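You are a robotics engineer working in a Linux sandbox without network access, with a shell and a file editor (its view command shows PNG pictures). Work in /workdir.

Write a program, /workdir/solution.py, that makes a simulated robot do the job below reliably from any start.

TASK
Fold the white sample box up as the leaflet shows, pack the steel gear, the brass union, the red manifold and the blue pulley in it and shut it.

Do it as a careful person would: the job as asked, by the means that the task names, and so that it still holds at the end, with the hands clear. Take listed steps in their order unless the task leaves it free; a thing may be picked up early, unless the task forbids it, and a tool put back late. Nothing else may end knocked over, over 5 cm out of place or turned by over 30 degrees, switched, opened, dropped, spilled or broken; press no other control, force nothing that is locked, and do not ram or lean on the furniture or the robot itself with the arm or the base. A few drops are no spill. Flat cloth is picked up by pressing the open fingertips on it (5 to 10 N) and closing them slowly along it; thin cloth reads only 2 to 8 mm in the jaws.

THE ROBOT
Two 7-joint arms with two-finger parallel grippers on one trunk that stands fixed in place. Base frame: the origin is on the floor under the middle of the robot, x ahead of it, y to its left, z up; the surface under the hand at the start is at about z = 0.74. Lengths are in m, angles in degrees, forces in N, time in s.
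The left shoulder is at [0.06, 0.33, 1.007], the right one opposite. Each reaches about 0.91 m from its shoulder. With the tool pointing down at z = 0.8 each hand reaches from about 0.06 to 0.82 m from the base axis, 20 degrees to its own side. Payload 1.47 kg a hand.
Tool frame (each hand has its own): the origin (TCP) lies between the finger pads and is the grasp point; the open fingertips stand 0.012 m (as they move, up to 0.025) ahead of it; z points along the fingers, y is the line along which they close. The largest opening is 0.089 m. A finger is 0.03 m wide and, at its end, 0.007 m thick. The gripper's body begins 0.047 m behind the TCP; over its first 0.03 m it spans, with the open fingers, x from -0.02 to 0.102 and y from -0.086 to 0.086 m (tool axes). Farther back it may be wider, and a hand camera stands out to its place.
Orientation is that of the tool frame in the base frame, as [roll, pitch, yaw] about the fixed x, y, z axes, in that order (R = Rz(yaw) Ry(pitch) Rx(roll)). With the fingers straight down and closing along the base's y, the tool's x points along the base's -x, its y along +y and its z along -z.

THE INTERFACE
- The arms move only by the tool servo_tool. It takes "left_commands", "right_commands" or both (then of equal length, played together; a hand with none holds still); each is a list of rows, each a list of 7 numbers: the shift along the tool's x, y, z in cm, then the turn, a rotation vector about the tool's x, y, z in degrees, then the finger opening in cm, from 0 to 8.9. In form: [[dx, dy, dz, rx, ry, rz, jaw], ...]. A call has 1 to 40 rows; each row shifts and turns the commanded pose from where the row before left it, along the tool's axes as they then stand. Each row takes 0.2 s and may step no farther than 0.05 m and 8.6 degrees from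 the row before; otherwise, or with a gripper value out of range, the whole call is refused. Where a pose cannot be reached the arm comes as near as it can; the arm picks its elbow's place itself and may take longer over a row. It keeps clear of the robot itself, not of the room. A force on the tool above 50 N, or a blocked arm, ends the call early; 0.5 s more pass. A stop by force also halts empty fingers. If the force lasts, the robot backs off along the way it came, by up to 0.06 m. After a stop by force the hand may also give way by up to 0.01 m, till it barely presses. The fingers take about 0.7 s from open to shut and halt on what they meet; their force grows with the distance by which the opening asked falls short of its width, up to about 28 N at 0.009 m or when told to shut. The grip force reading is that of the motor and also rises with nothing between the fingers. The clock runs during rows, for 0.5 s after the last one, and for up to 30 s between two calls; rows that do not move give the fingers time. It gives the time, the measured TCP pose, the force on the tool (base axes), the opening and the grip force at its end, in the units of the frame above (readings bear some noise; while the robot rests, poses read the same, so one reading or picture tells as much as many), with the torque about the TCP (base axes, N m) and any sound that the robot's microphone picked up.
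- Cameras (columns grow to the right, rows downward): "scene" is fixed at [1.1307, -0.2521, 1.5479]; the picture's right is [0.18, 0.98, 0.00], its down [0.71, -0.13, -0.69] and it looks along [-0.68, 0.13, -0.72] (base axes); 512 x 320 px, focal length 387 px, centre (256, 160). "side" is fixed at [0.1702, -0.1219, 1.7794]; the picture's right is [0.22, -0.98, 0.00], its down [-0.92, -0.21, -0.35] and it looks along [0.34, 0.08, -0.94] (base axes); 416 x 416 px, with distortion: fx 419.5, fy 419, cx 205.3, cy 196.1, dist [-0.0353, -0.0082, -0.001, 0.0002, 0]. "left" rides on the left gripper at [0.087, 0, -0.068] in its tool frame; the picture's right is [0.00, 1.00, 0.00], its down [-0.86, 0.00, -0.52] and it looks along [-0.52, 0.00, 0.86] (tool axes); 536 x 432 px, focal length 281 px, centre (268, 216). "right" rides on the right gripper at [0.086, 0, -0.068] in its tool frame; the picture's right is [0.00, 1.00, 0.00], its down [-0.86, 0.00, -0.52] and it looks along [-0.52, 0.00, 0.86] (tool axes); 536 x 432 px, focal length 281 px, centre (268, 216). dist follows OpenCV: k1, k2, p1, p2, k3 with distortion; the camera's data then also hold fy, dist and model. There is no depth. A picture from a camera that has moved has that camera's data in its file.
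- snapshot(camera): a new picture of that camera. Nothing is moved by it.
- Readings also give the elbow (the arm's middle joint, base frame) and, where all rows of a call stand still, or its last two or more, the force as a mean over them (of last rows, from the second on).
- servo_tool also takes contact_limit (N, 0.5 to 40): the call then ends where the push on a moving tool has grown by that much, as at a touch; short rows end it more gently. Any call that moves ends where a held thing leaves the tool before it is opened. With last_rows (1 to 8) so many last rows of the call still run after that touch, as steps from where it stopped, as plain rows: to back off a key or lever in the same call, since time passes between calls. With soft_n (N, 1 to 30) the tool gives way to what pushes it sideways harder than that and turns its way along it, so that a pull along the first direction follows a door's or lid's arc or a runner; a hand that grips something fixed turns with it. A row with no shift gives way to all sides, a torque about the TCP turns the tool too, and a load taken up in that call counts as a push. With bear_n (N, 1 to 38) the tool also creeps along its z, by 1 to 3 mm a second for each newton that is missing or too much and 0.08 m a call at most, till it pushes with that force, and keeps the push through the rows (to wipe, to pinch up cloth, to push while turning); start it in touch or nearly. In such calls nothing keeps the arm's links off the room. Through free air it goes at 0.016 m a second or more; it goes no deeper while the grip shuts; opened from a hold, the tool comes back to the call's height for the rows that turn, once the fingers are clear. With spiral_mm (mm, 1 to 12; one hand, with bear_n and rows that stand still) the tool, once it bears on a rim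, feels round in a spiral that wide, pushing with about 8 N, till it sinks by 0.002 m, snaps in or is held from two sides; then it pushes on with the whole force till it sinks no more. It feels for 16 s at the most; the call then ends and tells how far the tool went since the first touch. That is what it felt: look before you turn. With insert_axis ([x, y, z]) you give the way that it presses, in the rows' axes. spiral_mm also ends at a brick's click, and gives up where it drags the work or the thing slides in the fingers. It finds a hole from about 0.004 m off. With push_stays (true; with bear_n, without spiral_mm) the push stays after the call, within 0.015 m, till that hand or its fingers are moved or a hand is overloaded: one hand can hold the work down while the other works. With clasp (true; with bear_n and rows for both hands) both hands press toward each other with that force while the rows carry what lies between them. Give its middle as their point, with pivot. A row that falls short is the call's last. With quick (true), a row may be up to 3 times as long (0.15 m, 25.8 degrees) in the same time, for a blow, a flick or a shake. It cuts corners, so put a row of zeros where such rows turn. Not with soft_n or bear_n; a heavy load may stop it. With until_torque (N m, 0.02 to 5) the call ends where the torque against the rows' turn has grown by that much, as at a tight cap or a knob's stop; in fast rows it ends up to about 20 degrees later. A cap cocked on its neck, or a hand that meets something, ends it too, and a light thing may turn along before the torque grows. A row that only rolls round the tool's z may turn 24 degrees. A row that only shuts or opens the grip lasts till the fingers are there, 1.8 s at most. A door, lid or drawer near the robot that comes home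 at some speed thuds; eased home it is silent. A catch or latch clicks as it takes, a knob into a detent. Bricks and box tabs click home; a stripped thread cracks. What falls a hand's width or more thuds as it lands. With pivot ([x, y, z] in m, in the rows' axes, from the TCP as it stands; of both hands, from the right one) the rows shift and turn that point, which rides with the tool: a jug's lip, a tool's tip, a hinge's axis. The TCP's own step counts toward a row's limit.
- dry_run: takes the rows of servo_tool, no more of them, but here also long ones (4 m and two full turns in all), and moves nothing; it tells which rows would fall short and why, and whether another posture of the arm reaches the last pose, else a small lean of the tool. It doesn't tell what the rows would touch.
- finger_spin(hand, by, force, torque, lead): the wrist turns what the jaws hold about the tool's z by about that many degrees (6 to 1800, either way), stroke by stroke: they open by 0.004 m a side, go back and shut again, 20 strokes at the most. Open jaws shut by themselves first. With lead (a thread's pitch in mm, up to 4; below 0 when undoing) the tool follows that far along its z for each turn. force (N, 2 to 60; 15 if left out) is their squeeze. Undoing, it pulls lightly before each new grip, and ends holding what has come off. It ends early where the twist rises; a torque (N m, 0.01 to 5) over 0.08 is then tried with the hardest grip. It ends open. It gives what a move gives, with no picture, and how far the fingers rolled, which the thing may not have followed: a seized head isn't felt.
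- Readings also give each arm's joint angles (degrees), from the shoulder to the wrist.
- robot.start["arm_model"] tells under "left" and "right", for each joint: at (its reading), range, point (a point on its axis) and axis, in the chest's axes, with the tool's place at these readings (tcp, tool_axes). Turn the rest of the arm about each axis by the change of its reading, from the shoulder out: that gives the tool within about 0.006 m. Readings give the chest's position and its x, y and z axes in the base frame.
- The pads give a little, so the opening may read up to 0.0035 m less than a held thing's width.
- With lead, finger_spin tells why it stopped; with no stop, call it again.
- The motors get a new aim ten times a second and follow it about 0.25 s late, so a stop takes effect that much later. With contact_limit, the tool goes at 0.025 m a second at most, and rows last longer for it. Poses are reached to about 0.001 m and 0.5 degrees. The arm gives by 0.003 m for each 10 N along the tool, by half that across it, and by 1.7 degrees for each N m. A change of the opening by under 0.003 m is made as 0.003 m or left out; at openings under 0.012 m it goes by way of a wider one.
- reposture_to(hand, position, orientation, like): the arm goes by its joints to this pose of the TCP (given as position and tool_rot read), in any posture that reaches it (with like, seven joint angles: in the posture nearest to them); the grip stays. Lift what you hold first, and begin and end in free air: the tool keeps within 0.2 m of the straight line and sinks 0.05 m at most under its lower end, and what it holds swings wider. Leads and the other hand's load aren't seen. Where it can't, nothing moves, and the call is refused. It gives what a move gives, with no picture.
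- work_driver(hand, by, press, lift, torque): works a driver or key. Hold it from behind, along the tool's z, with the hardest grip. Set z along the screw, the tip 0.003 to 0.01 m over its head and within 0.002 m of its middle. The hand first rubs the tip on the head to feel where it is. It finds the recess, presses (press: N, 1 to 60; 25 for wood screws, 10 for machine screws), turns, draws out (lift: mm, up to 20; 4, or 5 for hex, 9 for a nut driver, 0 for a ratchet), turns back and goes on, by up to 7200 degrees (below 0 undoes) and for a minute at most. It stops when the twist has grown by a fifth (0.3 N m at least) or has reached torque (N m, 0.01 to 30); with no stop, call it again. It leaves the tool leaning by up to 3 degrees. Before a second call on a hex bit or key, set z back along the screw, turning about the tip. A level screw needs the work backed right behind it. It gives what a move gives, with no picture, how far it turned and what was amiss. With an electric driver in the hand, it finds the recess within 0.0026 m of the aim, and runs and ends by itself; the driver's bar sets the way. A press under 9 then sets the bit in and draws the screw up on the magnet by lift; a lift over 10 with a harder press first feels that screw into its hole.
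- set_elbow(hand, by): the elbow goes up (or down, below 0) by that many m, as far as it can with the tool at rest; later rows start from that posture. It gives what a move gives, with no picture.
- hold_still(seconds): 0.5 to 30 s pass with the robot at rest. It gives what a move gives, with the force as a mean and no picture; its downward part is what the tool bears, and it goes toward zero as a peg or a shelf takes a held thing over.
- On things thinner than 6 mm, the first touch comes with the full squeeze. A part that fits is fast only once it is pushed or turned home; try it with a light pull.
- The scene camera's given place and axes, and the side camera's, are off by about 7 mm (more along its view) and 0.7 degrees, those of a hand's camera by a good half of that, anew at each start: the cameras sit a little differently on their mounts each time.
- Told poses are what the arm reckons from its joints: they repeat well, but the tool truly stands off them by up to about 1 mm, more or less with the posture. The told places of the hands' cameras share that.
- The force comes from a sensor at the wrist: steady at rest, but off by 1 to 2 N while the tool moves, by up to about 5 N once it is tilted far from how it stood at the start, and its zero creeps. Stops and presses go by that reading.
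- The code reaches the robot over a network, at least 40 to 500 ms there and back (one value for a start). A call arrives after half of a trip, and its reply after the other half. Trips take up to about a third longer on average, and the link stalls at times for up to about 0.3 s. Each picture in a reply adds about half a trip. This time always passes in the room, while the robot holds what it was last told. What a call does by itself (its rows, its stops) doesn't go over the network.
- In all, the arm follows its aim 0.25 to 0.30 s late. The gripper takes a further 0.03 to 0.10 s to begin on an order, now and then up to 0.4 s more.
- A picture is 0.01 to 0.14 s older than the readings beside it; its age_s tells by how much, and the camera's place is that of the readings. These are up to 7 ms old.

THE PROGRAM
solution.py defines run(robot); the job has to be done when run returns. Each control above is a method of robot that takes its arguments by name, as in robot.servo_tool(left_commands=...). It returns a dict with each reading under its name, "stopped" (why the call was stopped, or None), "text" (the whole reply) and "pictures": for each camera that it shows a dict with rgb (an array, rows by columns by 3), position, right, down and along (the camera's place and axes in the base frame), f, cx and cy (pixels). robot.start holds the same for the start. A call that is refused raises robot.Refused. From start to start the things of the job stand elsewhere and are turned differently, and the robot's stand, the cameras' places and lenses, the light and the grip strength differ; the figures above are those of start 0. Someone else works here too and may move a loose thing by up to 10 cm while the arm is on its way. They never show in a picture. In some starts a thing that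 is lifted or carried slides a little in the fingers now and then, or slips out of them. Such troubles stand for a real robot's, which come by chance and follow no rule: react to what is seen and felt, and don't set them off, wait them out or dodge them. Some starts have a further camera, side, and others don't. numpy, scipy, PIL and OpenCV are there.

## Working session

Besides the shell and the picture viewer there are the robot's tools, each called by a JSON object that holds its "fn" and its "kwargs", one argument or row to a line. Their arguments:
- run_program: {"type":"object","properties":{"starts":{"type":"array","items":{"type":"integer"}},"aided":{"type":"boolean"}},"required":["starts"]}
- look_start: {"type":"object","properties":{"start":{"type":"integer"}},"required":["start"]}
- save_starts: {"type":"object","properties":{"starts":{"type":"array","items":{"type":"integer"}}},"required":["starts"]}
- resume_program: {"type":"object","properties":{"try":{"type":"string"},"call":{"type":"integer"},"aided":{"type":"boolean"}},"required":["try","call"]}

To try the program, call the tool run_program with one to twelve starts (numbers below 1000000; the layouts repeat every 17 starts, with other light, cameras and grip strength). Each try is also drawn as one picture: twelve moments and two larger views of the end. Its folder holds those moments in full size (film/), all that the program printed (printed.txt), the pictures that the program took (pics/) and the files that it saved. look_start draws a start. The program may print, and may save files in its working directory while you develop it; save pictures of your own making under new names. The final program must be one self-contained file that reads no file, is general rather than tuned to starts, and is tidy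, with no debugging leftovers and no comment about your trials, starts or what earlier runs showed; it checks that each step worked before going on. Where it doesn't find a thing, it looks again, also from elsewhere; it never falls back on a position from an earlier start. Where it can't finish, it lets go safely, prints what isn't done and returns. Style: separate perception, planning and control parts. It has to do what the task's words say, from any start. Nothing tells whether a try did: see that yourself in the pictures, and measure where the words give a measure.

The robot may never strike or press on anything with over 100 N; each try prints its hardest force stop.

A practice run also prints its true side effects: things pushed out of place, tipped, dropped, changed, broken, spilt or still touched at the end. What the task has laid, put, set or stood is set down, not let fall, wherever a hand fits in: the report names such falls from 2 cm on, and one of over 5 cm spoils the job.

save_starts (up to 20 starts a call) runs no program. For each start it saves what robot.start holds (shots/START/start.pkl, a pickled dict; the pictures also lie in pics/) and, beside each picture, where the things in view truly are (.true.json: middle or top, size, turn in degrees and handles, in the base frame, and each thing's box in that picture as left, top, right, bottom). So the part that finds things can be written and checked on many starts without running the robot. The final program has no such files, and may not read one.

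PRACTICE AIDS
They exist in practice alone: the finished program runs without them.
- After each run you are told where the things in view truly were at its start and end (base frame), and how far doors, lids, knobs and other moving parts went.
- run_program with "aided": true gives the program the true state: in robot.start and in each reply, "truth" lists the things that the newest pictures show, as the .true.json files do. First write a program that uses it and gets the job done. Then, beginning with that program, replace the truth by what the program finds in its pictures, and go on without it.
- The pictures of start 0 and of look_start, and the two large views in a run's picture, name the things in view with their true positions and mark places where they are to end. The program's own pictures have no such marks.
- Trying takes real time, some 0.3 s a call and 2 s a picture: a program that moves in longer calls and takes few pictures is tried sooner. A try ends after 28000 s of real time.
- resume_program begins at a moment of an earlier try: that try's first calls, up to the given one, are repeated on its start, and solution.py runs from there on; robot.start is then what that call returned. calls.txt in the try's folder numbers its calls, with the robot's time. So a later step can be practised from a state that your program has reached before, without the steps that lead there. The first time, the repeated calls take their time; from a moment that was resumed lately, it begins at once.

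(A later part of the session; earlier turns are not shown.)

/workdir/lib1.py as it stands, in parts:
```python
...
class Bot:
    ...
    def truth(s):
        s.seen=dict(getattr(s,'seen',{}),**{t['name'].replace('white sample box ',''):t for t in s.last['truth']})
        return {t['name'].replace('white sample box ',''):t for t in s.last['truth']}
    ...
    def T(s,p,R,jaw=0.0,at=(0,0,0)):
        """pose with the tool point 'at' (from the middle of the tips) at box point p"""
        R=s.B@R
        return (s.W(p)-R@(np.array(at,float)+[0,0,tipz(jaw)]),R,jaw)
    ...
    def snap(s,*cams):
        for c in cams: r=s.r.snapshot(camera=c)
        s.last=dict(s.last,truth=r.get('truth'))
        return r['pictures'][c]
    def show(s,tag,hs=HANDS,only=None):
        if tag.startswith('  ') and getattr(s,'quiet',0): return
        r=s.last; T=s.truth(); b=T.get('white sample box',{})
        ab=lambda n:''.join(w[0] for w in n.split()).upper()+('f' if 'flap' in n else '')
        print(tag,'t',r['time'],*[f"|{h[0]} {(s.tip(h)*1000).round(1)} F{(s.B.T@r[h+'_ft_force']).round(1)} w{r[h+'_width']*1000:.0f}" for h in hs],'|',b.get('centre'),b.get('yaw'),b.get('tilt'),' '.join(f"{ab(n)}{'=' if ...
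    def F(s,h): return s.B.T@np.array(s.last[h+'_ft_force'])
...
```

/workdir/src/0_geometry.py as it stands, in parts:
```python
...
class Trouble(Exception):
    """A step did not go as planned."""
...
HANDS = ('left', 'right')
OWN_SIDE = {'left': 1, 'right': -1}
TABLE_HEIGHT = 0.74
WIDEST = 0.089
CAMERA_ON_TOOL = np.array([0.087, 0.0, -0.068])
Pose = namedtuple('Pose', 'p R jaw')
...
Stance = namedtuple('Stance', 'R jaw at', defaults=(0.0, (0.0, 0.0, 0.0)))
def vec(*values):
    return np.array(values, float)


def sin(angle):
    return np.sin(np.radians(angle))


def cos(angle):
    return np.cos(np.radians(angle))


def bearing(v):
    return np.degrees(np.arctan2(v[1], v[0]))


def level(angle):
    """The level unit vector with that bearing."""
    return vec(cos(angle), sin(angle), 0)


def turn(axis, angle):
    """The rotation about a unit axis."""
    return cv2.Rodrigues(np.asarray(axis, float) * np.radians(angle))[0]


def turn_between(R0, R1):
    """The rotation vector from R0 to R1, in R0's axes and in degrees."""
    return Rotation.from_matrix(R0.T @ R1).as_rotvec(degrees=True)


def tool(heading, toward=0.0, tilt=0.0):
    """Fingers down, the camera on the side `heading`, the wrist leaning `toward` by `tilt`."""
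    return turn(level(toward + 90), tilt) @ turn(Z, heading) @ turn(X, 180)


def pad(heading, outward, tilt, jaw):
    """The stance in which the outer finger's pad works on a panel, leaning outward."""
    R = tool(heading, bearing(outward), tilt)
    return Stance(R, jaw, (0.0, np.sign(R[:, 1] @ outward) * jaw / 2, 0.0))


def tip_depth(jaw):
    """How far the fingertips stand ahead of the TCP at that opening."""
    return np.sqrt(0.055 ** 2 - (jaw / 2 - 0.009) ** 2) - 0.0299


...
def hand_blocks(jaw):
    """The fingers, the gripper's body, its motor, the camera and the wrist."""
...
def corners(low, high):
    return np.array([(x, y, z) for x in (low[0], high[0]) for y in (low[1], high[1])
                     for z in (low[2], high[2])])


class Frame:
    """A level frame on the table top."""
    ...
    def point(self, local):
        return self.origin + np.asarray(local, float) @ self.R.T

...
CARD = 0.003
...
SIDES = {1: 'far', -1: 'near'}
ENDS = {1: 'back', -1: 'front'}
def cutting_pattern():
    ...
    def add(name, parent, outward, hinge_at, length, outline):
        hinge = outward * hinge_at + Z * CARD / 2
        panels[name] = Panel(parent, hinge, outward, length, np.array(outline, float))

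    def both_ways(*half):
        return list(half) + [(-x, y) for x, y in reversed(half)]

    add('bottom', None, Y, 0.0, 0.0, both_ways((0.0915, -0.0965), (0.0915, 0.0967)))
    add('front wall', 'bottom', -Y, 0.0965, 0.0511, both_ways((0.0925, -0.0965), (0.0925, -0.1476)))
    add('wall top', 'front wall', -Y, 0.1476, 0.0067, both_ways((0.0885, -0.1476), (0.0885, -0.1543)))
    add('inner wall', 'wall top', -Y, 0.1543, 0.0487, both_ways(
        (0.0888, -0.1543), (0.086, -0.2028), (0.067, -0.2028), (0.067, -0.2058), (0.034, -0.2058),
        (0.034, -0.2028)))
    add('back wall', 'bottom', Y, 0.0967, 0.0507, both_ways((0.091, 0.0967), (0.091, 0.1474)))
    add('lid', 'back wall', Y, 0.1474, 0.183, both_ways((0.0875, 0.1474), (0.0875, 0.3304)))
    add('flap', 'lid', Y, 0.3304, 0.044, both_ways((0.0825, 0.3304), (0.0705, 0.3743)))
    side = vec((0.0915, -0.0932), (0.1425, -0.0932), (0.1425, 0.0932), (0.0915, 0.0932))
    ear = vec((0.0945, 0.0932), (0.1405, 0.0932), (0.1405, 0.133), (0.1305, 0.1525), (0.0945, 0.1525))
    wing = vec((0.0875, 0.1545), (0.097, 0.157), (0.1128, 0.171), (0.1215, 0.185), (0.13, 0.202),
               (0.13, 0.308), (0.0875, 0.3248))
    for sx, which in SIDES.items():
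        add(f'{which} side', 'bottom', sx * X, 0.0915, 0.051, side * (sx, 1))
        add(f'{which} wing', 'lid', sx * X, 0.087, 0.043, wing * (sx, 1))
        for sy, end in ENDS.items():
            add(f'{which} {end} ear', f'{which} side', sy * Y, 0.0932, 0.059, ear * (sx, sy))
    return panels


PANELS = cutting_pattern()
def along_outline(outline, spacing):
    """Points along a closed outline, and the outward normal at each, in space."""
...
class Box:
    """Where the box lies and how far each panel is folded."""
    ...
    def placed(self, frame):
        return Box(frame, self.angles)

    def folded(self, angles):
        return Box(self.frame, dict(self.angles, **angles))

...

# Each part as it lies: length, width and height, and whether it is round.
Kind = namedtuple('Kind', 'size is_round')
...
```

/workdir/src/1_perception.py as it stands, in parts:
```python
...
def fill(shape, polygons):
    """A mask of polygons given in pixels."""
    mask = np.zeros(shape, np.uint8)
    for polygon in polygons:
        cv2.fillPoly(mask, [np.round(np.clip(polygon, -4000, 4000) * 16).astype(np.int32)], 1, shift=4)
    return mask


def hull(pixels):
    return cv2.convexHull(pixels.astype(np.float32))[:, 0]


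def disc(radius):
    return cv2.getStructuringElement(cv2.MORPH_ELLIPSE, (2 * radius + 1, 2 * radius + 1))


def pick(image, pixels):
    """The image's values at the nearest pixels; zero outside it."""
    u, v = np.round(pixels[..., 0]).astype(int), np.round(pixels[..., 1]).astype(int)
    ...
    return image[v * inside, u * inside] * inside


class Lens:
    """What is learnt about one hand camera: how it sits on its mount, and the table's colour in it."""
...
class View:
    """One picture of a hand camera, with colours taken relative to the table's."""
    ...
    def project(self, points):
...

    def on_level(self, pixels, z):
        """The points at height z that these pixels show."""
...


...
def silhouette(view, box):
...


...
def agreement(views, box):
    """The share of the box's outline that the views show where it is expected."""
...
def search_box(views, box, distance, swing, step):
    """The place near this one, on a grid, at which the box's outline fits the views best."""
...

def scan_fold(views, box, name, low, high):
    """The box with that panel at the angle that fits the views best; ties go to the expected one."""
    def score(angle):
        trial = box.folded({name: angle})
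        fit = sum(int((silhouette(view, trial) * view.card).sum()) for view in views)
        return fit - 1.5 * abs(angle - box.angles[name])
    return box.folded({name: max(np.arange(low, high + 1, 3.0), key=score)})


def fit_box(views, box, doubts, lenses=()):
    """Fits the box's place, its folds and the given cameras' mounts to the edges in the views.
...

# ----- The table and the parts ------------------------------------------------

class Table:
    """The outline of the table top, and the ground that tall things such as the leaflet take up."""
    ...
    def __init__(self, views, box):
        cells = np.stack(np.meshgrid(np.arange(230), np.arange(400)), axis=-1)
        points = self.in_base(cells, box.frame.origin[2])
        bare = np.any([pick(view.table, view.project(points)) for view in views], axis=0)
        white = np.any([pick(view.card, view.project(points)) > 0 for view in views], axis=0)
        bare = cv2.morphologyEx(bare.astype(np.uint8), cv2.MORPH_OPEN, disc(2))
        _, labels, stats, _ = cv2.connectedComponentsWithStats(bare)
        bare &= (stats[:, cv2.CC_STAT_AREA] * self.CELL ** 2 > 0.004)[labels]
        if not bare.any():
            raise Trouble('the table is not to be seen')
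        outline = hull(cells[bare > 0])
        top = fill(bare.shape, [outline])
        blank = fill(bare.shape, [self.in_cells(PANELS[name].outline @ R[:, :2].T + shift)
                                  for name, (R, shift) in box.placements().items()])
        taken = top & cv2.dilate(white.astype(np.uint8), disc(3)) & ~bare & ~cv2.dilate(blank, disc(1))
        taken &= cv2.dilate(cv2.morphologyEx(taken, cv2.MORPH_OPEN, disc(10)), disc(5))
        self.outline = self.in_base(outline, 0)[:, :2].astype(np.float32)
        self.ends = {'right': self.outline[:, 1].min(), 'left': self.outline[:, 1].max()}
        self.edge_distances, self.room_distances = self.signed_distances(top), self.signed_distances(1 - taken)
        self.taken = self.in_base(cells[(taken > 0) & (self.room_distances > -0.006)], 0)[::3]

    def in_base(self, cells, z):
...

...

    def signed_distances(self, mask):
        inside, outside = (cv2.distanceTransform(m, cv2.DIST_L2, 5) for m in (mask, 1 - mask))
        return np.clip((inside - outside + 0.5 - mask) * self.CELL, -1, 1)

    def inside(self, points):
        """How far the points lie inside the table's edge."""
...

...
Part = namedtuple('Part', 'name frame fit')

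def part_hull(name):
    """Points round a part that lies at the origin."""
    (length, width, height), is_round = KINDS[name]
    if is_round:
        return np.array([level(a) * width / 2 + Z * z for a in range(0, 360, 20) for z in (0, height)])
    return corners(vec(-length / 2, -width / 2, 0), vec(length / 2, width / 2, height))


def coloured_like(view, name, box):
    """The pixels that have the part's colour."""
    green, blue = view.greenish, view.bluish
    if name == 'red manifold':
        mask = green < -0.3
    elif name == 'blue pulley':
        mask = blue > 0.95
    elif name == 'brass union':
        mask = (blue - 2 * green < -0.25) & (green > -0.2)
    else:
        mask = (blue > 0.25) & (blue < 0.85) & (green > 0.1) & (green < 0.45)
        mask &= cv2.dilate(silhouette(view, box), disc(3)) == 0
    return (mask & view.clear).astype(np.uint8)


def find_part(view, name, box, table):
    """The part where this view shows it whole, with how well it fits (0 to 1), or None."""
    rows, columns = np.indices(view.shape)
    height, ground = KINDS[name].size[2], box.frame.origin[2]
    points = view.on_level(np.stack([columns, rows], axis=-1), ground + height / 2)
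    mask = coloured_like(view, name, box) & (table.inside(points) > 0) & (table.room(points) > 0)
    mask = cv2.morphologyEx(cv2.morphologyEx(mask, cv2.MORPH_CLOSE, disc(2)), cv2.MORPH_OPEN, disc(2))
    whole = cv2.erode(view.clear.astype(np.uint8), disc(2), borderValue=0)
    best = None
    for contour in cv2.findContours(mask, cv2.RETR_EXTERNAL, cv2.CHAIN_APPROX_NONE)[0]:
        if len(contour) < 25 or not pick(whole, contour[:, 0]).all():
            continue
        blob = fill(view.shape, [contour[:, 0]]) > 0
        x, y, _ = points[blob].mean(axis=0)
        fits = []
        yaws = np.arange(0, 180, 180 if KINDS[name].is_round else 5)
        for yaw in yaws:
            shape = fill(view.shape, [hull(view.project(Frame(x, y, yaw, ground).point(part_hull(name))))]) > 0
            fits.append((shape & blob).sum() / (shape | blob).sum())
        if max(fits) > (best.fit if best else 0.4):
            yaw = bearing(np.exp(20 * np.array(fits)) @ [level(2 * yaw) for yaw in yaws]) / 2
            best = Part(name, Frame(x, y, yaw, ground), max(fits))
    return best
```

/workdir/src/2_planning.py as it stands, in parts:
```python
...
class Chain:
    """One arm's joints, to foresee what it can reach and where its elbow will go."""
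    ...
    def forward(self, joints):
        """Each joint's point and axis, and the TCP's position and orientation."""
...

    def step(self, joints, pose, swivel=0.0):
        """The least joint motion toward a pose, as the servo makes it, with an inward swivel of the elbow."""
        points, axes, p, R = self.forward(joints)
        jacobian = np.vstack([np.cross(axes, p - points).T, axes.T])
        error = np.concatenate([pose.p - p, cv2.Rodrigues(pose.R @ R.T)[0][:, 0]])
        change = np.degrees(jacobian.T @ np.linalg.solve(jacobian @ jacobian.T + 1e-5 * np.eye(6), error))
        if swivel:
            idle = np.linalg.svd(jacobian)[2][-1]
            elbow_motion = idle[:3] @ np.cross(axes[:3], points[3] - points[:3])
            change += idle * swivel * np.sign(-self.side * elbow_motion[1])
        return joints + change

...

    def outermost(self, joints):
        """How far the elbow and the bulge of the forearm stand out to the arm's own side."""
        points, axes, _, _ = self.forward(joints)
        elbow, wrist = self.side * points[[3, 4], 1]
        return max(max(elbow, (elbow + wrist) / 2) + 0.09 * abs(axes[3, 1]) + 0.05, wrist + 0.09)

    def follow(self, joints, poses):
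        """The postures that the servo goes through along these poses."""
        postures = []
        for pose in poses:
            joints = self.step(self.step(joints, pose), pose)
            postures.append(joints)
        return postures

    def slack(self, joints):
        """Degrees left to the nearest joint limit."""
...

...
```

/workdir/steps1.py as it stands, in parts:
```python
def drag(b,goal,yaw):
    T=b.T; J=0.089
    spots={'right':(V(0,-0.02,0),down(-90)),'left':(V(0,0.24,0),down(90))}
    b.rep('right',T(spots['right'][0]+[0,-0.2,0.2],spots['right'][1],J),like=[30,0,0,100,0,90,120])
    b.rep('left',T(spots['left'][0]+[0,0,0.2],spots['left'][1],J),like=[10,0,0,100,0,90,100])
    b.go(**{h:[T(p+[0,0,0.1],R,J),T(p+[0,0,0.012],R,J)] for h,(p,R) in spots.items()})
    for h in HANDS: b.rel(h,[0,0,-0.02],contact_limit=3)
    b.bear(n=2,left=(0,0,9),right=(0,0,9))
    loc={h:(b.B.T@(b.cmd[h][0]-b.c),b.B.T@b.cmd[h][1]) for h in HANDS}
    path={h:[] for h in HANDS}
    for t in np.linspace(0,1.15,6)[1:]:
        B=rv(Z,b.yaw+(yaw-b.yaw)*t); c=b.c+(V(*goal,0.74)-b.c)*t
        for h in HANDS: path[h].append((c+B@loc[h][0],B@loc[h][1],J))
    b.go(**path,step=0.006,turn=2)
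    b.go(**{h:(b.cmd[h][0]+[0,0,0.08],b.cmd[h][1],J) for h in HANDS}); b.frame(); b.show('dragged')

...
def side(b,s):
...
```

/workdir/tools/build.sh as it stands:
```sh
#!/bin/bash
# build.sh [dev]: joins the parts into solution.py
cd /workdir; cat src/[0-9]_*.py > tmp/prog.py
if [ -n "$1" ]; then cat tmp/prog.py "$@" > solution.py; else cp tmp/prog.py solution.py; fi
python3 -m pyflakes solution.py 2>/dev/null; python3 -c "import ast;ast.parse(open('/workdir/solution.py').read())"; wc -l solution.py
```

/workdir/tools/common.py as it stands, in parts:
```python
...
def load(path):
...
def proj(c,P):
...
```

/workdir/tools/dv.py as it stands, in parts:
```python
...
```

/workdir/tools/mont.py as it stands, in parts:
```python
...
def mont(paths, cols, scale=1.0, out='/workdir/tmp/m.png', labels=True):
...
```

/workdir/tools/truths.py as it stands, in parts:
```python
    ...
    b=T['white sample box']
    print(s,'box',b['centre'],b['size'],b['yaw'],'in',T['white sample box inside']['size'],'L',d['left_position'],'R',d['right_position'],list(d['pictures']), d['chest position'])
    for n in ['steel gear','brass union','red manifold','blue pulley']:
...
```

```bash
cd /workdir; cat > tmp/a.py <<'E'
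import sys; sys.path[:0]=['tools']
from dv import *
ims=[]; T=truth(0)
for f,n in zip((296,298,300,302),('steel gear','blue pulley','red manifold','brass union')):
  for g in (296,298,300,302):
    p=load(f'runs/037_start0/pics/{g}_right.png')
    for n in ('brass union','steel gear'):
        if f!=296: continue
        t=T[n]; F=Frame(*t['centre'][:2],t['yaw'],t['centre'][2]); u=np.arange(-0.04,0.04,0.0004)
        P=F.point(np.stack([*np.meshgrid(u,-u),np.zeros((200,200))],-1)); a,b=proj(p,P)
        im=cv2.remap(np.ascontiguousarray(p['rgb'][...,::-1]),a.astype('f4')-.5,b.astype('f4')-.5,cv2.INTER_CUBIC)
        im[::25,:4]=255; im[:4,::25]=255
        if im.mean()>20: ims.append(im)
ims.append(cv2.imread('runs/037_start0/pics/333_right.png')[40:340,100:440])
mont(ims,4)
E
python3 tmp/a.py
```

```text
(no output)
```

View /workdir/tmp/m.png

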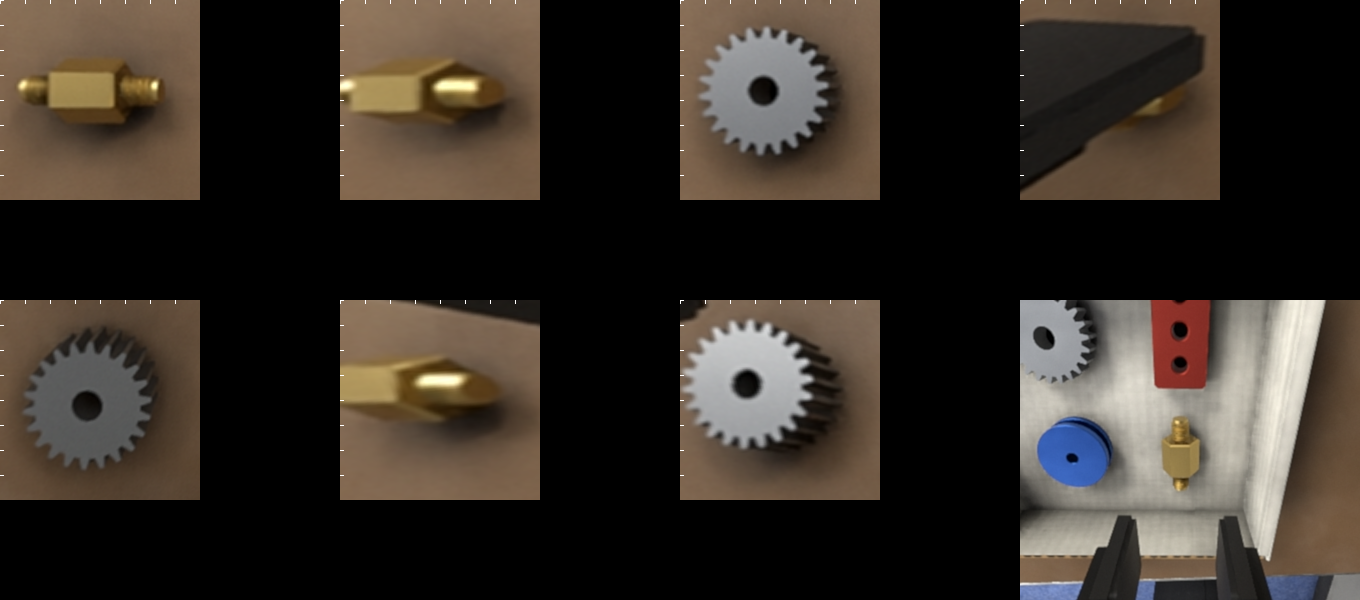

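```bash
cd /workdir; python3 - <<'E'
p='src/0_geometry.py'; s=open(p).read()
s=s[:s.index('# Each part as it lies')]+'''def upright(radius, *heights):
    return np.array([level(a) * radius + Z * z for a in range(0, 360, 20) for z in heights])


def lying(radius, length, sides, height):
    return np.array([(x, radius * cos(a), height + radius * sin(a))
                     for a in np.arange(sides) * 360 / sides for x in (-length / 2, length / 2)])


# Each part as it lies: length, width and height, whether it is round, the convex
# pieces that show its colour, and its place in the box.
Kind = namedtuple('Kind', 'size is_round pieces place')
KINDS = {
    'steel gear': Kind(vec(0.047, 0.047, 0.016), True, [upright(0.0225, 0.013, 0.016)], (0.036, 0.033)),
    'brass union': Kind(vec(0.052, 0.025, 0.022), False,
                        [lying(0.0125, 0.025, 6, 0.011), lying(0.006, 0.052, 12, 0.011)], (-0.036, -0.035)),
    'red manifold': Kind(vec(0.060, 0.030, 0.018), False,
                         [corners((-0.03, -0.015, 0), (0.03, 0.015, 0.018))], (0.036, -0.035)),
    'blue pulley': Kind(vec(0.045, 0.045, 0.018), True, [upright(0.0225, 0, 0.018)], (-0.036, 0.033))}
'''
s=s.replace('''def pad(heading''','''def heading_and_lean(R):
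    """Undoes `tool`: the heading, and the lean as a level vector toward the wrist, in degrees."""
    toward = bearing(-R[:, 2])
    tilt = np.degrees(np.arccos(np.clip(-R[2, 2], -1, 1)))
    return bearing(turn(level(toward + 90), -tilt) @ R[:, 0]), tilt * level(toward)


def nearest(angle, to):
    """The same direction as `angle`, within half a turn of `to`."""
    return to + (angle - to + 180) % 360 - 180


def pad(heading''')
open(p,'w').write(s)

p='src/1_perception.py'; s=open(p).read()
s=s[:s.index('def part_hull')]+'''def coloured_like(view, name, box):
    """The pixels that have the part's colour."""
    green, blue = view.greenish, view.bluish
    if name == 'red manifold':
        mask = green < -0.3
    elif name == 'blue pulley':
        mask = blue > 0.95
    elif name == 'brass union':
        mask = (blue - 2 * green < -0.25) & (green > -0.2)
    else:
        mask = (blue > 0.25) & (blue < 0.85) & (green > 0.1) & (green < 0.45) & (view.brightness > 0.5)
        mask &= cv2.dilate(silhouette(view, box), disc(3)) == 0
    return (mask & view.clear).astype(np.uint8)


def find_part(view, name, box, table):
    """The part where this view shows it whole, with how well it fits (0 to 1), or None."""
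    kind, ground = KINDS[name], box.frame.origin[2]
    pixels = np.stack(np.indices(view.shape)[::-1], axis=-1)
    points = view.on_level(pixels, ground + kind.pieces[0][:, 2].mean())
    mask = coloured_like(view, name, box) & (table.inside(points) > 0) & (table.room(points) > 0)
    mask = cv2.morphologyEx(cv2.morphologyEx(mask, cv2.MORPH_CLOSE, disc(2)), cv2.MORPH_OPEN, disc(1))
    whole = cv2.erode(view.clear.astype(np.uint8), disc(2), borderValue=0)
    yaws = np.arange(0, 180, 180 if kind.is_round else 5)
    best = None
    for contour in cv2.findContours(mask, cv2.RETR_EXTERNAL, cv2.CHAIN_APPROX_NONE)[0]:
        if cv2.contourArea(contour) < 60 or not pick(whole, contour[:, 0]).all():
            continue
        blob = fill(view.shape, [contour[:, 0]])
        x, y, _ = points[blob > 0].mean(axis=0)
        shapes = (fill(view.shape, [hull(view.project(Frame(x, y, yaw, ground).point(piece)))
                                    for piece in kind.pieces]) for yaw in yaws)
        fits = np.array([np.count_nonzero(shape & blob) / np.count_nonzero(shape | blob) for shape in shapes])
        if fits.max() > (best.fit if best else 0.45):
            yaw = bearing(np.exp(30 * fits) @ [level(2 * yaw) for yaw in yaws]) / 2
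            best = Part(name, Frame(x, y, yaw, ground), fits.max())
    return best
'''
s=s.replace('''        self.taken = self.in_base(cells[(taken > 0) & (self.room_distances > -0.006)], 0)[::3]
''','''        self.tall_points = np.vstack([self.in_base(cells[self.cut_at(taken, height)][::2], ground + height)
                                      for height in np.arange(0, 0.3, 0.03)])
''')
s=s.replace('''        points = self.in_base(cells, box.frame.origin[2])
''','''        ground = box.frame.origin[2]
        points = self.in_base(cells, ground)
''')
s=s.replace('''    def signed_distances''','''    def cut_at(self, taken, height):
        """The rim of the tall things at that height; the leaflet leans away from the robot."""
        cut = taken & np.roll(taken, int(0.35 * height / self.CELL), axis=1)
        return cut > cv2.erode(cut, disc(1))

    def signed_distances''')
s=s.replace('''def scan_fold(views, box, name, low, high):
    """The box with that panel at the angle that fits the views best; ties go to the expected one."""
    def score(angle):
        trial = box.folded({name: angle})
        fit = sum(int((silhouette(view, trial) * view.card).sum()) for view in views)
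        return fit - 1.5 * abs(angle - box.angles[name])
    return box.folded({name: max(np.arange(low, high + 1, 3.0), key=score)})
''','''def best_folds(views, box, choices):
    """The box with the choice of angles that fits the views best; ties go to the expected ones."""
    def score(angles):
        trial = box.folded(angles)
        fit = sum(int((silhouette(view, trial) * view.card).sum()) for view in views)
        return fit - 1.5 * sum(abs(angle - box.angles[name]) for name, angle in angles.items())
    return box.folded(max(choices, key=score))
''')
s=s.replace('''

# ----- The table and the parts''','''

def track_box(views, box, unsure):
    """The box as the views show it, given where it is expected, or None.

    `unsure` holds a list of possible angles for each fold, or group of folds, just worked on.
    """
    doubts = {name: 3.0 for name, angle in box.angles.items() if angle}
    loose = dict(doubts, **{name: 8.0 for choices in unsure for name in choices[0]})
    for moved in (False, True):
        found = search_box(views, box, 0.14, 40, 0.01) if moved else box
        found = fit_box(views, found, {})
        for choices in unsure:
            found = best_folds(views, found, choices)
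        found = fit_box(views, found, loose)
        if agreement(views, found) > 0.7:
            return found
    return None


# ----- The table and the parts''')
open(p,'w').write(s)

p='src/2_planning.py'; s=open(p).read()
a=s.index('    def step(self'); b=s.index('    def outermost')
s=s[:a]+'''    def jacobian(self, joints):
        points, axes, p, R = self.forward(joints)
        return np.vstack([np.cross(axes, p - points).T, axes.T]), p, R

    def step(self, joints, pose):
        """The least joint motion toward a pose, which is what the servo makes."""
        jacobian, p, R = self.jacobian(joints)
        error = np.concatenate([pose.p - p, cv2.Rodrigues(pose.R @ R.T)[0][:, 0]])
        return joints + np.degrees(jacobian.T @ np.linalg.solve(jacobian @ jacobian.T + 1e-4 * np.eye(6), error))

    def swivels(self, joints):
        """The postures with the same tool pose, the elbow swung round in steps to either side."""
        pose = Pose(*self.forward(joints)[2:], 0.0)
        idle = np.linalg.svd(self.jacobian(joints)[0])[2][-1]
        found = [joints]
        for way in (idle, -idle):
            posture, elbow, count = joints, self.elbow(joints), 0
            for _ in range(70):
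                onward = np.linalg.svd(self.jacobian(posture)[0])[2][-1]
                way = onward * np.sign(onward @ way)
                posture = self.step(posture + 4 * way, pose)
                if count == 8 or self.slack(posture) < min(3, self.slack(joints)):
                    break
                if np.linalg.norm(self.elbow(posture) - elbow) > 0.025:
                    found.append(posture)
                    elbow, count = self.elbow(posture), count + 1
        return found

    def elbow(self, joints):
        return self.forward(joints)[0][3]

'''+s[b:]
s=s.replace('''            joints = self.step(self.step(joints, pose), pose)''','''            joints = self.step(joints, pose)''')
s+='''
    def posture_for(self, joints, poses, bound):
        """The posture to begin these poses in: elbow high, within `bound` sideways, joints off their limits."""
        allowed = max(bound, self.outermost(joints))

        def cost(start):
            postures = [start] + self.follow(start, poses)
            spans = [self.outermost(posture) for posture in postures]
            beyond = max(max(spans) - allowed, max(spans[-3:]) - bound, 0)
            cramped = max(10 - min(self.slack(posture) for posture in postures), 0)
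            return 10 * beyond + 0.01 * cramped - self.elbow(postures[-1])[2] - 0.02 * (start is joints)
        return min(self.swivels(joints), key=cost)

    def route(self, start, heading, goals):
        """Poses from `start` through the goals, turning the way round that the wrist can."""
        poses = []
        for goal in goals:
            lean = heading_and_lean(start.R)[1]
            goal_heading, goal_lean = heading_and_lean(goal.R)
            goal_heading = nearest(goal_heading, bearing(goal.p - self.shoulder))
            angle = abs(goal_heading - heading) + np.linalg.norm(goal_lean - lean)
            count = int(max(np.linalg.norm(goal.p - start.p) / 0.035, angle / 7.5)) + 1
            for t in np.arange(1, count + 1) / count:
                leaning = lean + t * (goal_lean - lean)
                R = tool(heading + t * (goal_heading - heading), bearing(leaning), np.linalg.norm(leaning))
                poses.append(Pose(start.p + t * (goal.p - start.p), R, goal.jaw))
            start, heading = goal, goal_heading
        return poses

    def heading(self, joints):
        """The tool's heading, counted as far round as the wrist is wound."""
        _, _, p, R = self.forward(joints)
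        return nearest(heading_and_lean(R)[0], bearing(p - self.shoulder) + self.side * joints[6])


# ----- Where to fold ----------------------------------------------------------

# How a panel is creased: which hand folds it with what heading, where along the
# hinge it pries and pushes, and where and how the other hand holds the box down.
Crease = namedtuple('Crease', 'folder heading pry_at push_at holder hold_at hold_stance')
CREASES = {'flap': Crease('left', 0, 0 * X, 0 * X, 'right', vec(0, 0.215, 0), Stance(tool(0, -90, 25))),
           'inner wall': Crease('right', 0, 0 * X, 0 * X, 'left', vec(0, 0.05, 0), Stance(tool(90, 90, 22)))}
for _sign, _which in SIDES.items():
    CREASES[f'{_which} side'] = Crease('right', -90, 0.02 * Y, -0.03 * Y, 'left', vec(-0.03 * _sign, 0.03, 0),
                                       Stance(tool(90, 90 + 20 * _sign, 25)))
    CREASES[f'{_which} wing'] = Crease('left', 90, 0.25 * Y, 0.28 * Y, 'right', vec(-0.03 * _sign, 0.215, 0),
                                       Stance(tool(90 + 90 * _sign, -90 - 20 * _sign, 25)))


def rectangle(half_width, front, back):
    outline = vec((half_width, front), (half_width, back), (-half_width, back), (-half_width, front))
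    return along_outline(outline, 0.01)[0]


def in_the_way(part, frame):
    """Whether the part lies where the blank or a fingertip goes when the box is folded there."""
    x, y, _ = frame.local(part.frame.origin)
    zones = ((0.175, -0.18), (0.1, -0.215), (0.03, -0.245))
    distance = min(np.hypot(max(abs(x) - half_width, 0), max(front - y, y - 0.42, 0)) for half_width, front in zones)
    return distance < np.linalg.norm(KINDS[part.name].size[:2]) / 2


def choose_spot(table, parts, chains, ground):
    """Where to fold: the bottom on the table, room before the leaflet, everything within reach."""
    room, support = rectangle(0.19, -0.19, 0.39), rectangle(0.085, -0.2, 0.37)
    reaches = []
    for name, crease in CREASES.items():
        panel = PANELS[name]
        edge = panel.hinge + panel.outward * (panel.length + 0.01)
        reaches += [(crease.holder, crease.hold_at, crease.hold_stance),
                    (crease.folder, edge + crease.pry_at, pad(crease.heading, panel.outward, 8, 0.05))]

    def cost(frame):
        faults = (max(0.005 - table.room(frame.point(room)).min(), 0)
                  + max(0.012 - table.inside(frame.point(support)).min(), 0)
                  + max(max(chains[hand].stretch(frame.pose(*where)) for hand, *where in reaches), 0))
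        x, y, _ = frame.origin
        return (100 * faults + 0.02 * sum(in_the_way(part, frame) for part in parts)
                + 2 * abs(x - 0.47) + 0.5 * abs(y - 0.03) + 0.003 * abs(frame.yaw))
    return min((Frame(x, y, yaw, ground) for x in np.arange(0.37, 0.56, 0.005)
                for y in np.arange(-0.02, 0.09, 0.02) for yaw in range(-15, 16, 5)), key=cost)


def slide_path(start, goal, count):
    """Frames from one to the other, turning about the middle of the blank."""
    middle = vec(0, 0.085, 0)
    frames = []
    for t in np.arange(count + 1) / count:
        yaw = start.yaw + t * (goal.yaw - start.yaw)
        x, y, z = start.point(middle) + t * (goal.point(middle) - start.point(middle)) - turn(Z, yaw) @ middle
        frames.append(Frame(x, y, yaw, z))
    return frames


def swept(part, box, spot):
    """Whether the blank would push the part on its way to the spot."""
    gaps = [np.linalg.norm(box.placed(frame).rim()[:, :2] - part.frame.origin[:2], axis=1).min()
            for frame in slide_path(box.frame, spot, 12)]
    return min(gaps) < min(KINDS[part.name].size[0] / 2 + 0.008, gaps[0] - 0.004)


# ----- Grasps -----------------------------------------------------------------

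# A grasp in the base frame, with the opening to come down with. A plain one can go straight into the box.
Grasp = namedtuple('Grasp', 'pose opening is_plain')
TIP_HEIGHT = 0.004
CARRY_HEIGHT = 0.085


def obstacles(table, box, parts):
    """Points on everything that the hand must not touch."""
    rim = box.rim()
    points = [table.tall_points, rim[rim[:, 2] > box.frame.origin[2] + 0.006]]
    for part in parts:
        (length, width, height), is_round = KINDS[part.name][:2]
        top = upright(width / 2, 0) if is_round else rectangle(length / 2, -width / 2, width / 2)
        points.append(part.frame.point(top + Z * (height - 0.005)))
    return np.vstack(points)


def clearance(pose, points, table):
    """How far the right hand stays from the points, and from a wall just beyond the table's end."""
    local = (points - pose.p) @ pose.R
    blocks = hand_blocks(pose.jaw)
    to_points = min(np.linalg.norm(np.maximum(np.maximum(low - local, local - high), 0), axis=1).min(initial=1)
                    for low, high in blocks)
    to_wall = min((corners(*block) @ pose.R[1]).min() for block in blocks) + pose.p[1] - table.ends['right'] + 0.01
    return min(to_points, to_wall)


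def grasps_for(part, points, table, chain):
    """The ways for the right hand to take the part, the best first."""
    length, width, height = KINDS[part.name].size
    if KINDS[part.name].is_round:
        ways = [(heading, width) for heading in range(-165, 181, 15)]
    else:
        ways = [(part.frame.yaw + angle, length if angle % 180 else width) for angle in (0, 90, 180, 270)]
    outward = bearing(part.frame.origin - chain.shoulder)
    rated = []
    for heading, jaw in ways:
        for tilt in (0, 15, -15, 30):
            R = tool(heading, heading + 180, tilt)
            tip = part.frame.origin + Z * (TIP_HEIGHT + 0.015 * sin(abs(tilt))) + level(heading) * 0.02 * sin(tilt)
            pose = Pose(tip - R[:, 2] * tip_depth(jaw), R, jaw)
            stretch = chain.stretch(pose._replace(p=pose.p + Z * CARRY_HEIGHT))
            wound = abs(nearest(heading, outward) - outward)
            for margin in (0.026, 0.014):
                opening = min(jaw + margin, WIDEST)
                free = min(clearance(pose._replace(jaw=opening), points, table), 0.008)
                is_plain = jaw == width and abs(tilt) < 20
                cost = (400 * (0.008 - free) + 200 * max(stretch, -0.43 - stretch, 0) + 0.1 * max(wound - 140, 0)
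                        + 0.002 * wound + 0.03 * abs(tilt) + 30 * (0.026 - margin) + 0.8 * (not is_plain))
                rated.append((cost, Grasp(pose, opening, is_plain)))
    return [grasp for _, grasp in sorted(rated, key=lambda item: item[0])]


def choose_parking(part, grasp, others, points, table, chain, spot):
    """A free place within easy reach, out of the way of the folding: the shift that takes the part there."""
    def cost(shift):
        parked = part._replace(frame=part.frame.moved(*shift[:2]))
        place, pose = parked.frame.origin, grasp.pose._replace(p=grasp.pose.p + shift, jaw=grasp.opening)
        apart = min((np.linalg.norm(other.frame.origin - place) for other in others), default=1)
        reach = np.linalg.norm(place[:2] - chain.shoulder[:2])
        return (100 * max(0.01 - clearance(pose, points, table), 0) + 100 * max(chain.stretch(pose), 0)
                + 20 * max(0.1 - apart, 0) + 10 * max(0.07 - table.inside(place), 0)
                + 10 * max(0.12 - table.room(place), 0) + 10 * max(0.34 - reach, reach - 0.62, 0)
                + 10 * max(table.ends['right'] + 0.1 - place[1], 0)
                + 10 * in_the_way(parked, spot.moved(dy=-0.025)) + np.linalg.norm(shift))
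    places = [vec(x, y, 0) for x in np.arange(0.3, 0.75, 0.025) for y in np.arange(-0.55, -0.15, 0.025)]
    return min((place - part.frame.origin * (1, 1, 0) for place in places if table.inside(place) > 0.04), key=cost)


def packing_pose(name, grasp, frame):
    """The pose that stands the grasped part on its place in the box."""
    swing = turn(Z, frame.yaw - heading_and_lean(grasp.pose.R)[0])
    R = swing @ grasp.pose.R
    tilt = np.degrees(np.arcsin(R[2, 0]))
    tip = frame.point((*KINDS[name].place, CARD)) + Z * (TIP_HEIGHT + 0.015 * sin(abs(tilt)))
    return Pose(tip + frame.R[:, 0] * 0.02 * sin(tilt) - R[:, 2] * tip_depth(grasp.pose.jaw), R, grasp.pose.jaw)
'''
open(p,'w').write(s)
E
cat > src/3_control.py <<'E'


# =============================================================================
# Control
# =============================================================================

class Slipped(Trouble):
    """What the hand carried has left the fingers."""


def raised(pose, height):
    return pose._replace(p=pose.p + Z * height)


class Arms:
    """Moves both hands to poses in the base frame and reads what they feel."""

    GIVE = vec(0.00055, 0.00055, 0.0004)  # metres that a hand gives way per newton

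    def __init__(self, robot):
        self.robot, self.state = robot, robot.start
        chest = np.array(self.state['chest position'])
        self.chains = {hand: Chain(hand, self.state['arm_model'][hand], chest) for hand in HANDS}
        self.aim = {hand: self.pose(hand) for hand in HANDS}
        self.bounds = dict.fromkeys(HANDS, 0.45)
        self.pressing, self.carrying, self.clicks = set(), False, 0

    def pose(self, hand):
        R = Rotation.from_euler('xyz', self.state[f'{hand}_tool_rot'], degrees=True).as_matrix()
        return Pose(np.array(self.state[f'{hand}_position']), R, np.clip(self.state[f'{hand}_width'], 0, WIDEST))

    def tip(self, hand, at=(0, 0, 0)):
        p, R, jaw = self.pose(hand)
        return p + R @ (at + Z * tip_depth(jaw))

    def force(self, hand):
        return np.array(self.state[f'{hand}_ft_force'])

    def joints(self, hand):
        return np.array(self.state[f'{hand}_joint angles'])

    def note(self, reply):
        self.state = reply
        self.clicks += str(reply.get('heard', '')).count('click')

    def take_measured(self, *hands):
        """Counts further moves from where these hands are."""
        for hand in hands:
            self.aim[hand] = self.pose(hand)._replace(jaw=self.aim[hand].jaw)

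    def subdivide(self, goals, step):
        """Equally long lists of poses through the goals, fine enough for one row each."""
        paths = {hand: [self.aim[hand]] for hand in goals}
        for k in range(max(len(poses) for poses in goals.values())):
            legs = {hand: (paths[hand][-1], poses[min(k, len(poses) - 1)]) for hand, poses in goals.items()}
            count = int(max(max(np.linalg.norm(b.p - a.p) / step, np.linalg.norm(turn_between(a.R, b.R)) / 8)
                            for a, b in legs.values())) + 1
            for hand, (a, b) in legs.items():
                swing = turn_between(a.R, b.R)
                paths[hand] += [Pose(a.p + t * (b.p - a.p), a.R @ turn(swing, t), a.jaw + t * (b.jaw - a.jaw))
                                for t in np.arange(1, count + 1) / count]
        return {hand: path[1:] for hand, path in paths.items()}

    def rows(self, hand, poses):
        rows = []
        for pose in poses:
            p, R, _ = self.aim[hand]
            row = [*(100 * (pose.p - p) @ R), *turn_between(R, pose.R), 100 * np.clip(pose.jaw, 0, WIDEST)]
            rows.append([round(float(value), 5) for value in row])
            self.aim[hand] = pose
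        return rows

    def move(self, goals, step=0.04, rest=0, resumes=3, **options):
        """Takes each hand through its list of poses. Tells whether a contact limit ended the move."""
        paths = {hand: path + path[-1:] * rest for hand, path in self.subdivide(goals, step).items()}
        for first in range(0, len(next(iter(paths.values()))), 40):
            commands = {f'{hand}_commands': self.rows(hand, path[first:first + 40]) for hand, path in paths.items()}
            self.note(self.robot.servo_tool(**commands, **options))
            stop = self.state['stopped']
            if not stop:
                continue
            self.take_measured(*paths)
            if 'held thing' in stop and self.carrying:
                raise Slipped('the part slipped out of the fingers')
            if 'held thing' in stop and resumes:
                row = re.search(r'row (\d+)', stop)
                done = first + (int(row.group(1)) - 1 if row else 0)
                remaining = {hand: path[min(done, len(path) - 1):] for hand, path in paths.items()}
                return self.move(remaining, step * 1.01, 0, resumes - 1, **options)
            if 'contact_limit' in options and 'changed' in stop:
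                return True
            raise Trouble(stop)
        return False

    def shift(self, hand, by, **options):
        return self.move({hand: [self.aim[hand]._replace(p=self.aim[hand].p + by)]}, **options)

    def grip(self, hand, jaw):
        self.move({hand: [self.aim[hand]._replace(jaw=jaw)]})

    def wait(self, seconds):
        self.note(self.robot.hold_still(seconds=seconds))

    def travel(self, goals, sink=0.0, rest=0):
        """Moves through free air, first swinging an elbow aside if the way, or sinking after it, calls for that."""
        routes = {}
        for hand, poses in goals.items():
            chain, joints = self.chains[hand], self.joints(hand)
            route = routes[hand] = chain.route(self.aim[hand], chain.heading(joints), poses)
            ahead = route[1::2] + [raised(route[-1], -sink * t) for t in (0, 0.5, 1)]
            posture = chain.posture_for(joints, ahead, self.bounds[hand])
            if posture is not joints and not self.carrying:
                self.reposture(hand, posture)
        self.move(routes, rest=rest)
        for hand in goals:
            if np.linalg.norm(self.pose(hand).p - self.aim[hand].p) > 0.015:
                self.wait(1)
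                missed = np.linalg.norm(self.pose(hand).p - self.aim[hand].p)
                self.take_measured(hand)
                if missed > 0.015:
                    raise Trouble(f'the {hand} hand does not get to its place')

    def reposture(self, hand, joints):
        p, R, _ = self.aim[hand]
        try:
            self.note(self.robot.reposture_to(
                hand=hand, position=p.tolist(), like=joints.tolist(),
                orientation=Rotation.from_matrix(R).as_euler('xyz', degrees=True).tolist()))
        except self.robot.Refused:
            return
        if self.state['stopped']:
            self.take_measured(hand)
            raise Trouble(self.state['stopped'])

    def touch(self, hand, depth, limit=3):
        """Lowers the hand till it meets something. Tells whether it did."""
        return self.shift(hand, -Z * depth, contact_limit=limit)

    def bear(self, forces, rounds=2):
        """Sets the force that each of these hands feels, by way of its give."""
        for _ in range(rounds):
            shifts = {hand: np.clip((self.force(hand) - force) * self.GIVE, -0.008, 0.008)
                      for hand, force in forces.items()}
            self.move({hand: [self.aim[hand]._replace(p=self.aim[hand].p + by)] for hand, by in shifts.items()}, rest=1)

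    def hold_down(self, hand, depth, force, brace=0 * Z):
        """Presses on what lies under the hand, braced sideways, and keeps pressing."""
        if not self.touch(hand, depth):
            raise Trouble(f'the {hand} hand finds nothing to hold down')
        self.pressing.add(hand)
        self.bear({hand: Z * force})
        self.bear({hand: Z * force - brace})
        down = (-Z @ self.aim[hand].R).tolist()
        self.shift(hand, 0 * Z, rest=6, bear_n=force, insert_axis=down, push_stays=True)

    def let_go(self, hand, height):
        """Takes a pressing hand off without dragging what is under it."""
        self.pressing.discard(hand)
        self.bear({hand: Z * self.force(hand)[2]}, rounds=1)
        here = self.pose(hand)._replace(R=self.aim[hand].R, jaw=self.aim[hand].jaw)
        self.move({hand: [raised(here, 0.002), raised(here, height)]}, rest=2)
        self.take_measured(hand)

    def withdraw(self, ceiling):
        """Lifts both hands straight up to that height, the pressing one last."""
        for hand in sorted(HANDS, key=lambda hand: hand in self.pressing):
            height = ceiling - self.tip(hand)[2]
            if hand in self.pressing:
                self.let_go(hand, max(height, 0.02))
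            elif height > 0:
                self.shift(hand, Z * height, rest=2)
                self.take_measured(hand)


def up_from(outward, angle):
    """Along a panel that is folded up by the angle, and across it toward its inner face."""
    return outward * cos(angle) + Z * sin(angle), Z * cos(angle) - outward * sin(angle)


class Folder:
    """The two-handed moves that fold the box. Points and stances are given in the box's frame."""

    HOVER = 0.1

    def __init__(self, arms, box, table):
        self.arms, self.box, self.frame, self.table = arms, box, box.frame, table

    def poses(self, points, stance):
        return [self.frame.pose(point, stance) for point in points]

    def go(self, hand, points, stance, **options):
        return self.arms.move({hand: self.poses(points, stance)}, **options)

    def tip(self, hand, stance):
        return self.frame.local(self.arms.tip(hand, stance.at))

    def force(self, hand):
        return self.arms.force(hand) @ self.frame.R

    def shift(self, hand, by, **options):
        return self.arms.shift(hand, self.frame.R @ by, **options)

    def hover(self, **places):
        """Brings hands over their places, each by way of its own end of the box."""
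        def way(hand, point, stance, aside):
            over = vec(point[0], point[1], self.HOVER + 0.02)
            return self.poses([over + Y * aside * OWN_SIDE[hand], over - Z * 0.02], stance)
        ways = {hand: way(hand, *place, 0.11) for hand, place in places.items()}
        self.arms.travel({hand: poses[:1] for hand, poses in ways.items()})
        self.arms.travel({hand: poses[1:] for hand, poses in ways.items()}, sink=self.HOVER, rest=1)

    def part_hands(self):
        """Takes hands that are over the box apart, each toward its own end."""
        self.arms.move({hand: [aim._replace(p=aim.p + self.frame.R @ Y * 0.11 * OWN_SIDE[hand] + Z * 0.02)]
                        for hand, aim in self.arms.aim.items()})

    def hold(self, hand, point, stance, force, brace=0 * Z):
        self.go(hand, [point + Z * 0.016], stance)
        self.arms.hold_down(hand, 0.024, force, self.frame.R @ brace)

    # ----- The flat blank -----

    DRAG = {'right': (vec(0, -0.03, 0), Stance(tool(-90), WIDEST)),
            'left': (vec(0, 0.24, 0), Stance(tool(90), WIDEST))}

    def drag(self, goal):
        """Slides the blank to the goal under both hands."""
        arms = self.arms
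        arms.move({hand: self.poses([point + Z * 0.014], stance) for hand, (point, stance) in self.DRAG.items()})
        for hand in HANDS:
            if not arms.touch(hand, 0.022):
                raise Trouble('the blank is not felt under the fingers')
        arms.bear(dict.fromkeys(HANDS, 9 * Z))
        paths = {}
        for hand, (p, R, jaw) in arms.aim.items():
            paths[hand] = [Pose(frame.point(self.frame.local(p)), frame.R @ self.frame.R.T @ R, jaw)
                           for frame in slide_path(self.frame, goal, 6)[1:]]
        arms.move(paths, step=0.005, rest=1)
        arms.bear(dict.fromkeys(HANDS, 9 * Z), rounds=1)
        arms.move({hand: [raised(aim, 0.08)] for hand, aim in arms.aim.items()})

    # ----- Creasing one panel -----

    def pry(self, name, hinge, length, push, depth):
        """Lifts a flat panel by pressing a pad on its cut edge and swinging that edge up."""
        crease, outward = CREASES[name], PANELS[name].outward
        hand, stance = crease.folder, pad(crease.heading, outward, 8, 0.05)
        hinge = hinge + crease.pry_at
        outside = (hinge + outward * (length + 0.009)) * (1, 1, 0)
        self.go(hand, [outside + Z * 0.008], stance)
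        if self.arms.touch(hand, 0.011, limit=2):
            hinge[2] = self.tip(hand, stance)[2]
        else:
            overhang = -self.table.inside(self.frame.point(hinge + outward * length))
            hinge[2] = -0.002 if overhang > 0.008 else 0.001 - depth
            self.go(hand, [outside + Z * hinge[2]], stance)
        self.go(hand, [hinge + outward * (length - 0.004)], stance, step=0.004, rest=1)
        for _ in range(4):
            force = self.force(hand)
            missing = push - force @ outward
            if abs(missing) < 1.5:
                break
            self.shift(hand, Z * np.clip(force[2] + 0.5, -2, 5) * 0.0004
                       - outward * np.clip(missing * 0.0008, -0.003, 0.007), step=0.004, rest=1)
        edge = self.tip(hand, stance)
        hinge = vec(*(edge - outward * length)[:2], hinge[2])
        p, R, jaw = self.arms.aim[hand]
        aimed = self.frame.local(p + R @ (stance.at + Z * tip_depth(jaw))) - hinge
        radius, aside = aimed @ outward, aimed - outward * (aimed @ outward)
        lifted = 0
        for angle in (8, 18, 32, 46, 58):
            self.go(hand, [hinge + aside + radius * up_from(outward, angle)[0]], stance, step=0.004, rest=1)
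            arm = self.tip(hand, stance) - hinge
            arm = outward * (arm @ outward) + Z * arm[2]
            load = self.force(hand) @ arm / np.linalg.norm(arm)
            if load < 3:
                break
            radius -= np.clip((push - load) * 0.0007, -0.003, 0.008)
            lifted = angle
        edge = self.tip(hand, stance)
        self.go(hand, [edge + Z * 0.012, vec(*(edge + 0.01 * outward)[:2], 0.065)], stance)
        if lifted < 32:
            raise Trouble(f'the pad slid off the edge of the {name}')

    def overfold(self, name, start, top, seconds):
        """Pushes a panel that stands at `start` over to `top` and keeps it there, so that its crease sets."""
        crease, panel = CREASES[name], PANELS[name]
        hand, outward, hinge = crease.folder, panel.outward, panel.hinge + crease.push_at
        wide = pad(crease.heading, outward, 12, 0.05)
        narrow = pad(crease.heading, outward, 12, 0.025) if top > 125 else wide

        def pushing(angle):
            along, inward = up_from(outward, angle)
            if angle < 80:
                tip = hinge + panel.length * along + 0.01 * wide.R[:, 2] - 0.003 * outward
            else:
                tip = hinge + (panel.length - (0.007 if angle > 125 else 0.011)) * along
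            return self.frame.pose(tip - CARD / 2 * inward, wide if angle < 80 else narrow)

        first = max(start - 10, 15)
        behind = pushing(first)
        behind = behind._replace(p=behind.p + self.frame.R @ outward * 0.014 - Z * 0.001)
        self.arms.move({hand: [raised(behind, 0.065 - panel.length * sin(first) + 0.01), behind]})
        angles = [*np.arange(first, top - 4, 11), top + 5 * (top > 125)]
        self.arms.move({hand: [pushing(angle) for angle in angles]}, step=0.01, rest=2)
        for _ in range(6):
            arm = self.tip(hand, narrow) - hinge
            angle = np.degrees(np.arctan2(arm[2], arm @ outward) + CARD / 2 / panel.length)
            if angle > top - 1 or np.linalg.norm(self.force(hand)) > 32:
                break
            self.shift(hand, 0.002 * up_from(outward, angle)[1], rest=3)
        if seconds:
            self.arms.wait(seconds)
        back = [pushing(angle) for angle in np.arange(top - 8, 0.55 * top - 10, -14)]
        self.arms.move({hand: back + [raised(back[-1], 0.06)]})

    def crease(self, name, top, seconds, depth):
        """Holds the box down and folds one panel: pried up first if it lies flat."""
        crease, panel, start = CREASES[name], PANELS[name], self.box.angles[name]
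        self.hold(crease.holder, crease.hold_at, crease.hold_stance, 34, 7 * panel.outward)
        if start < 15:
            self.pry(name, panel.hinge, panel.length, 17, depth)
        self.overfold(name, start, top, seconds)
        self.arms.let_go(crease.holder, self.HOVER)
        self.part_hands()

    def crease_places(self, name):
        crease, panel = CREASES[name], PANELS[name]
        edge = panel.hinge + crease.pry_at + panel.outward * (panel.length + 0.009)
        return {crease.holder: (crease.hold_at, crease.hold_stance),
                crease.folder: (edge, pad(crease.heading, panel.outward, 8, 0.05))}

    # ----- The ears -----

    @staticmethod
    def behind_ear(sx, sy, angle, gap=0.0):
        """Where shut fingers touch an ear that is turned in by the angle."""
        along, outer = vec(-sx * sin(angle), sy * cos(angle), 0), vec(sx * cos(angle), sy * sin(angle), 0)
        finger = abs(outer[0]) * (0.0125 if angle < 90 else 0.011) + abs(outer[1]) * 0.015
        radius = 0.038 if 40 <= angle <= 130 else 0.044
        return vec(sx * 0.092, sy * 0.0932, 0.016) + radius * along + (CARD / 2 + finger + gap) * outer

    def ear_places(self, sx, sy):
        sweeper, holder = ('left', 'right') if sy > 0 else ('right', 'left')
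        return {holder: (vec(0, -0.04 * sy, 0), Stance(tool(-90 * sy, -90 * sy, 22))),
                sweeper: (self.behind_ear(sx, sy, -45, 0.012), Stance(tool(90 * sy)))}

    def sweep_ears(self, sides, sy, top):
        """Sweeps the ears at one end far into the box, so that they spring back to square."""
        (holder, held), (sweeper, (_, stance)) = self.ear_places(sides[0], sy).items()
        self.hold(holder, *held, 15)
        for sx in sides:
            start = self.behind_ear(sx, sy, -45, 0.012)
            self.arms.travel({sweeper: self.poses([start + Z * 0.08], stance)}, sink=0.08)
            self.go(sweeper, [start], stance)
            self.go(sweeper, [self.behind_ear(sx, sy, a) for a in (*range(-45, top, 15), top)], stance,
                    step=0.01, rest=1)
            self.go(sweeper, [self.behind_ear(sx, sy, a) for a in range(top, top - 86, -17)], stance, step=0.01)
            self.shift(sweeper, Z * 0.08)
        self.arms.let_go(holder, self.HOVER)
        self.part_hands()

    # ----- The front wall -----

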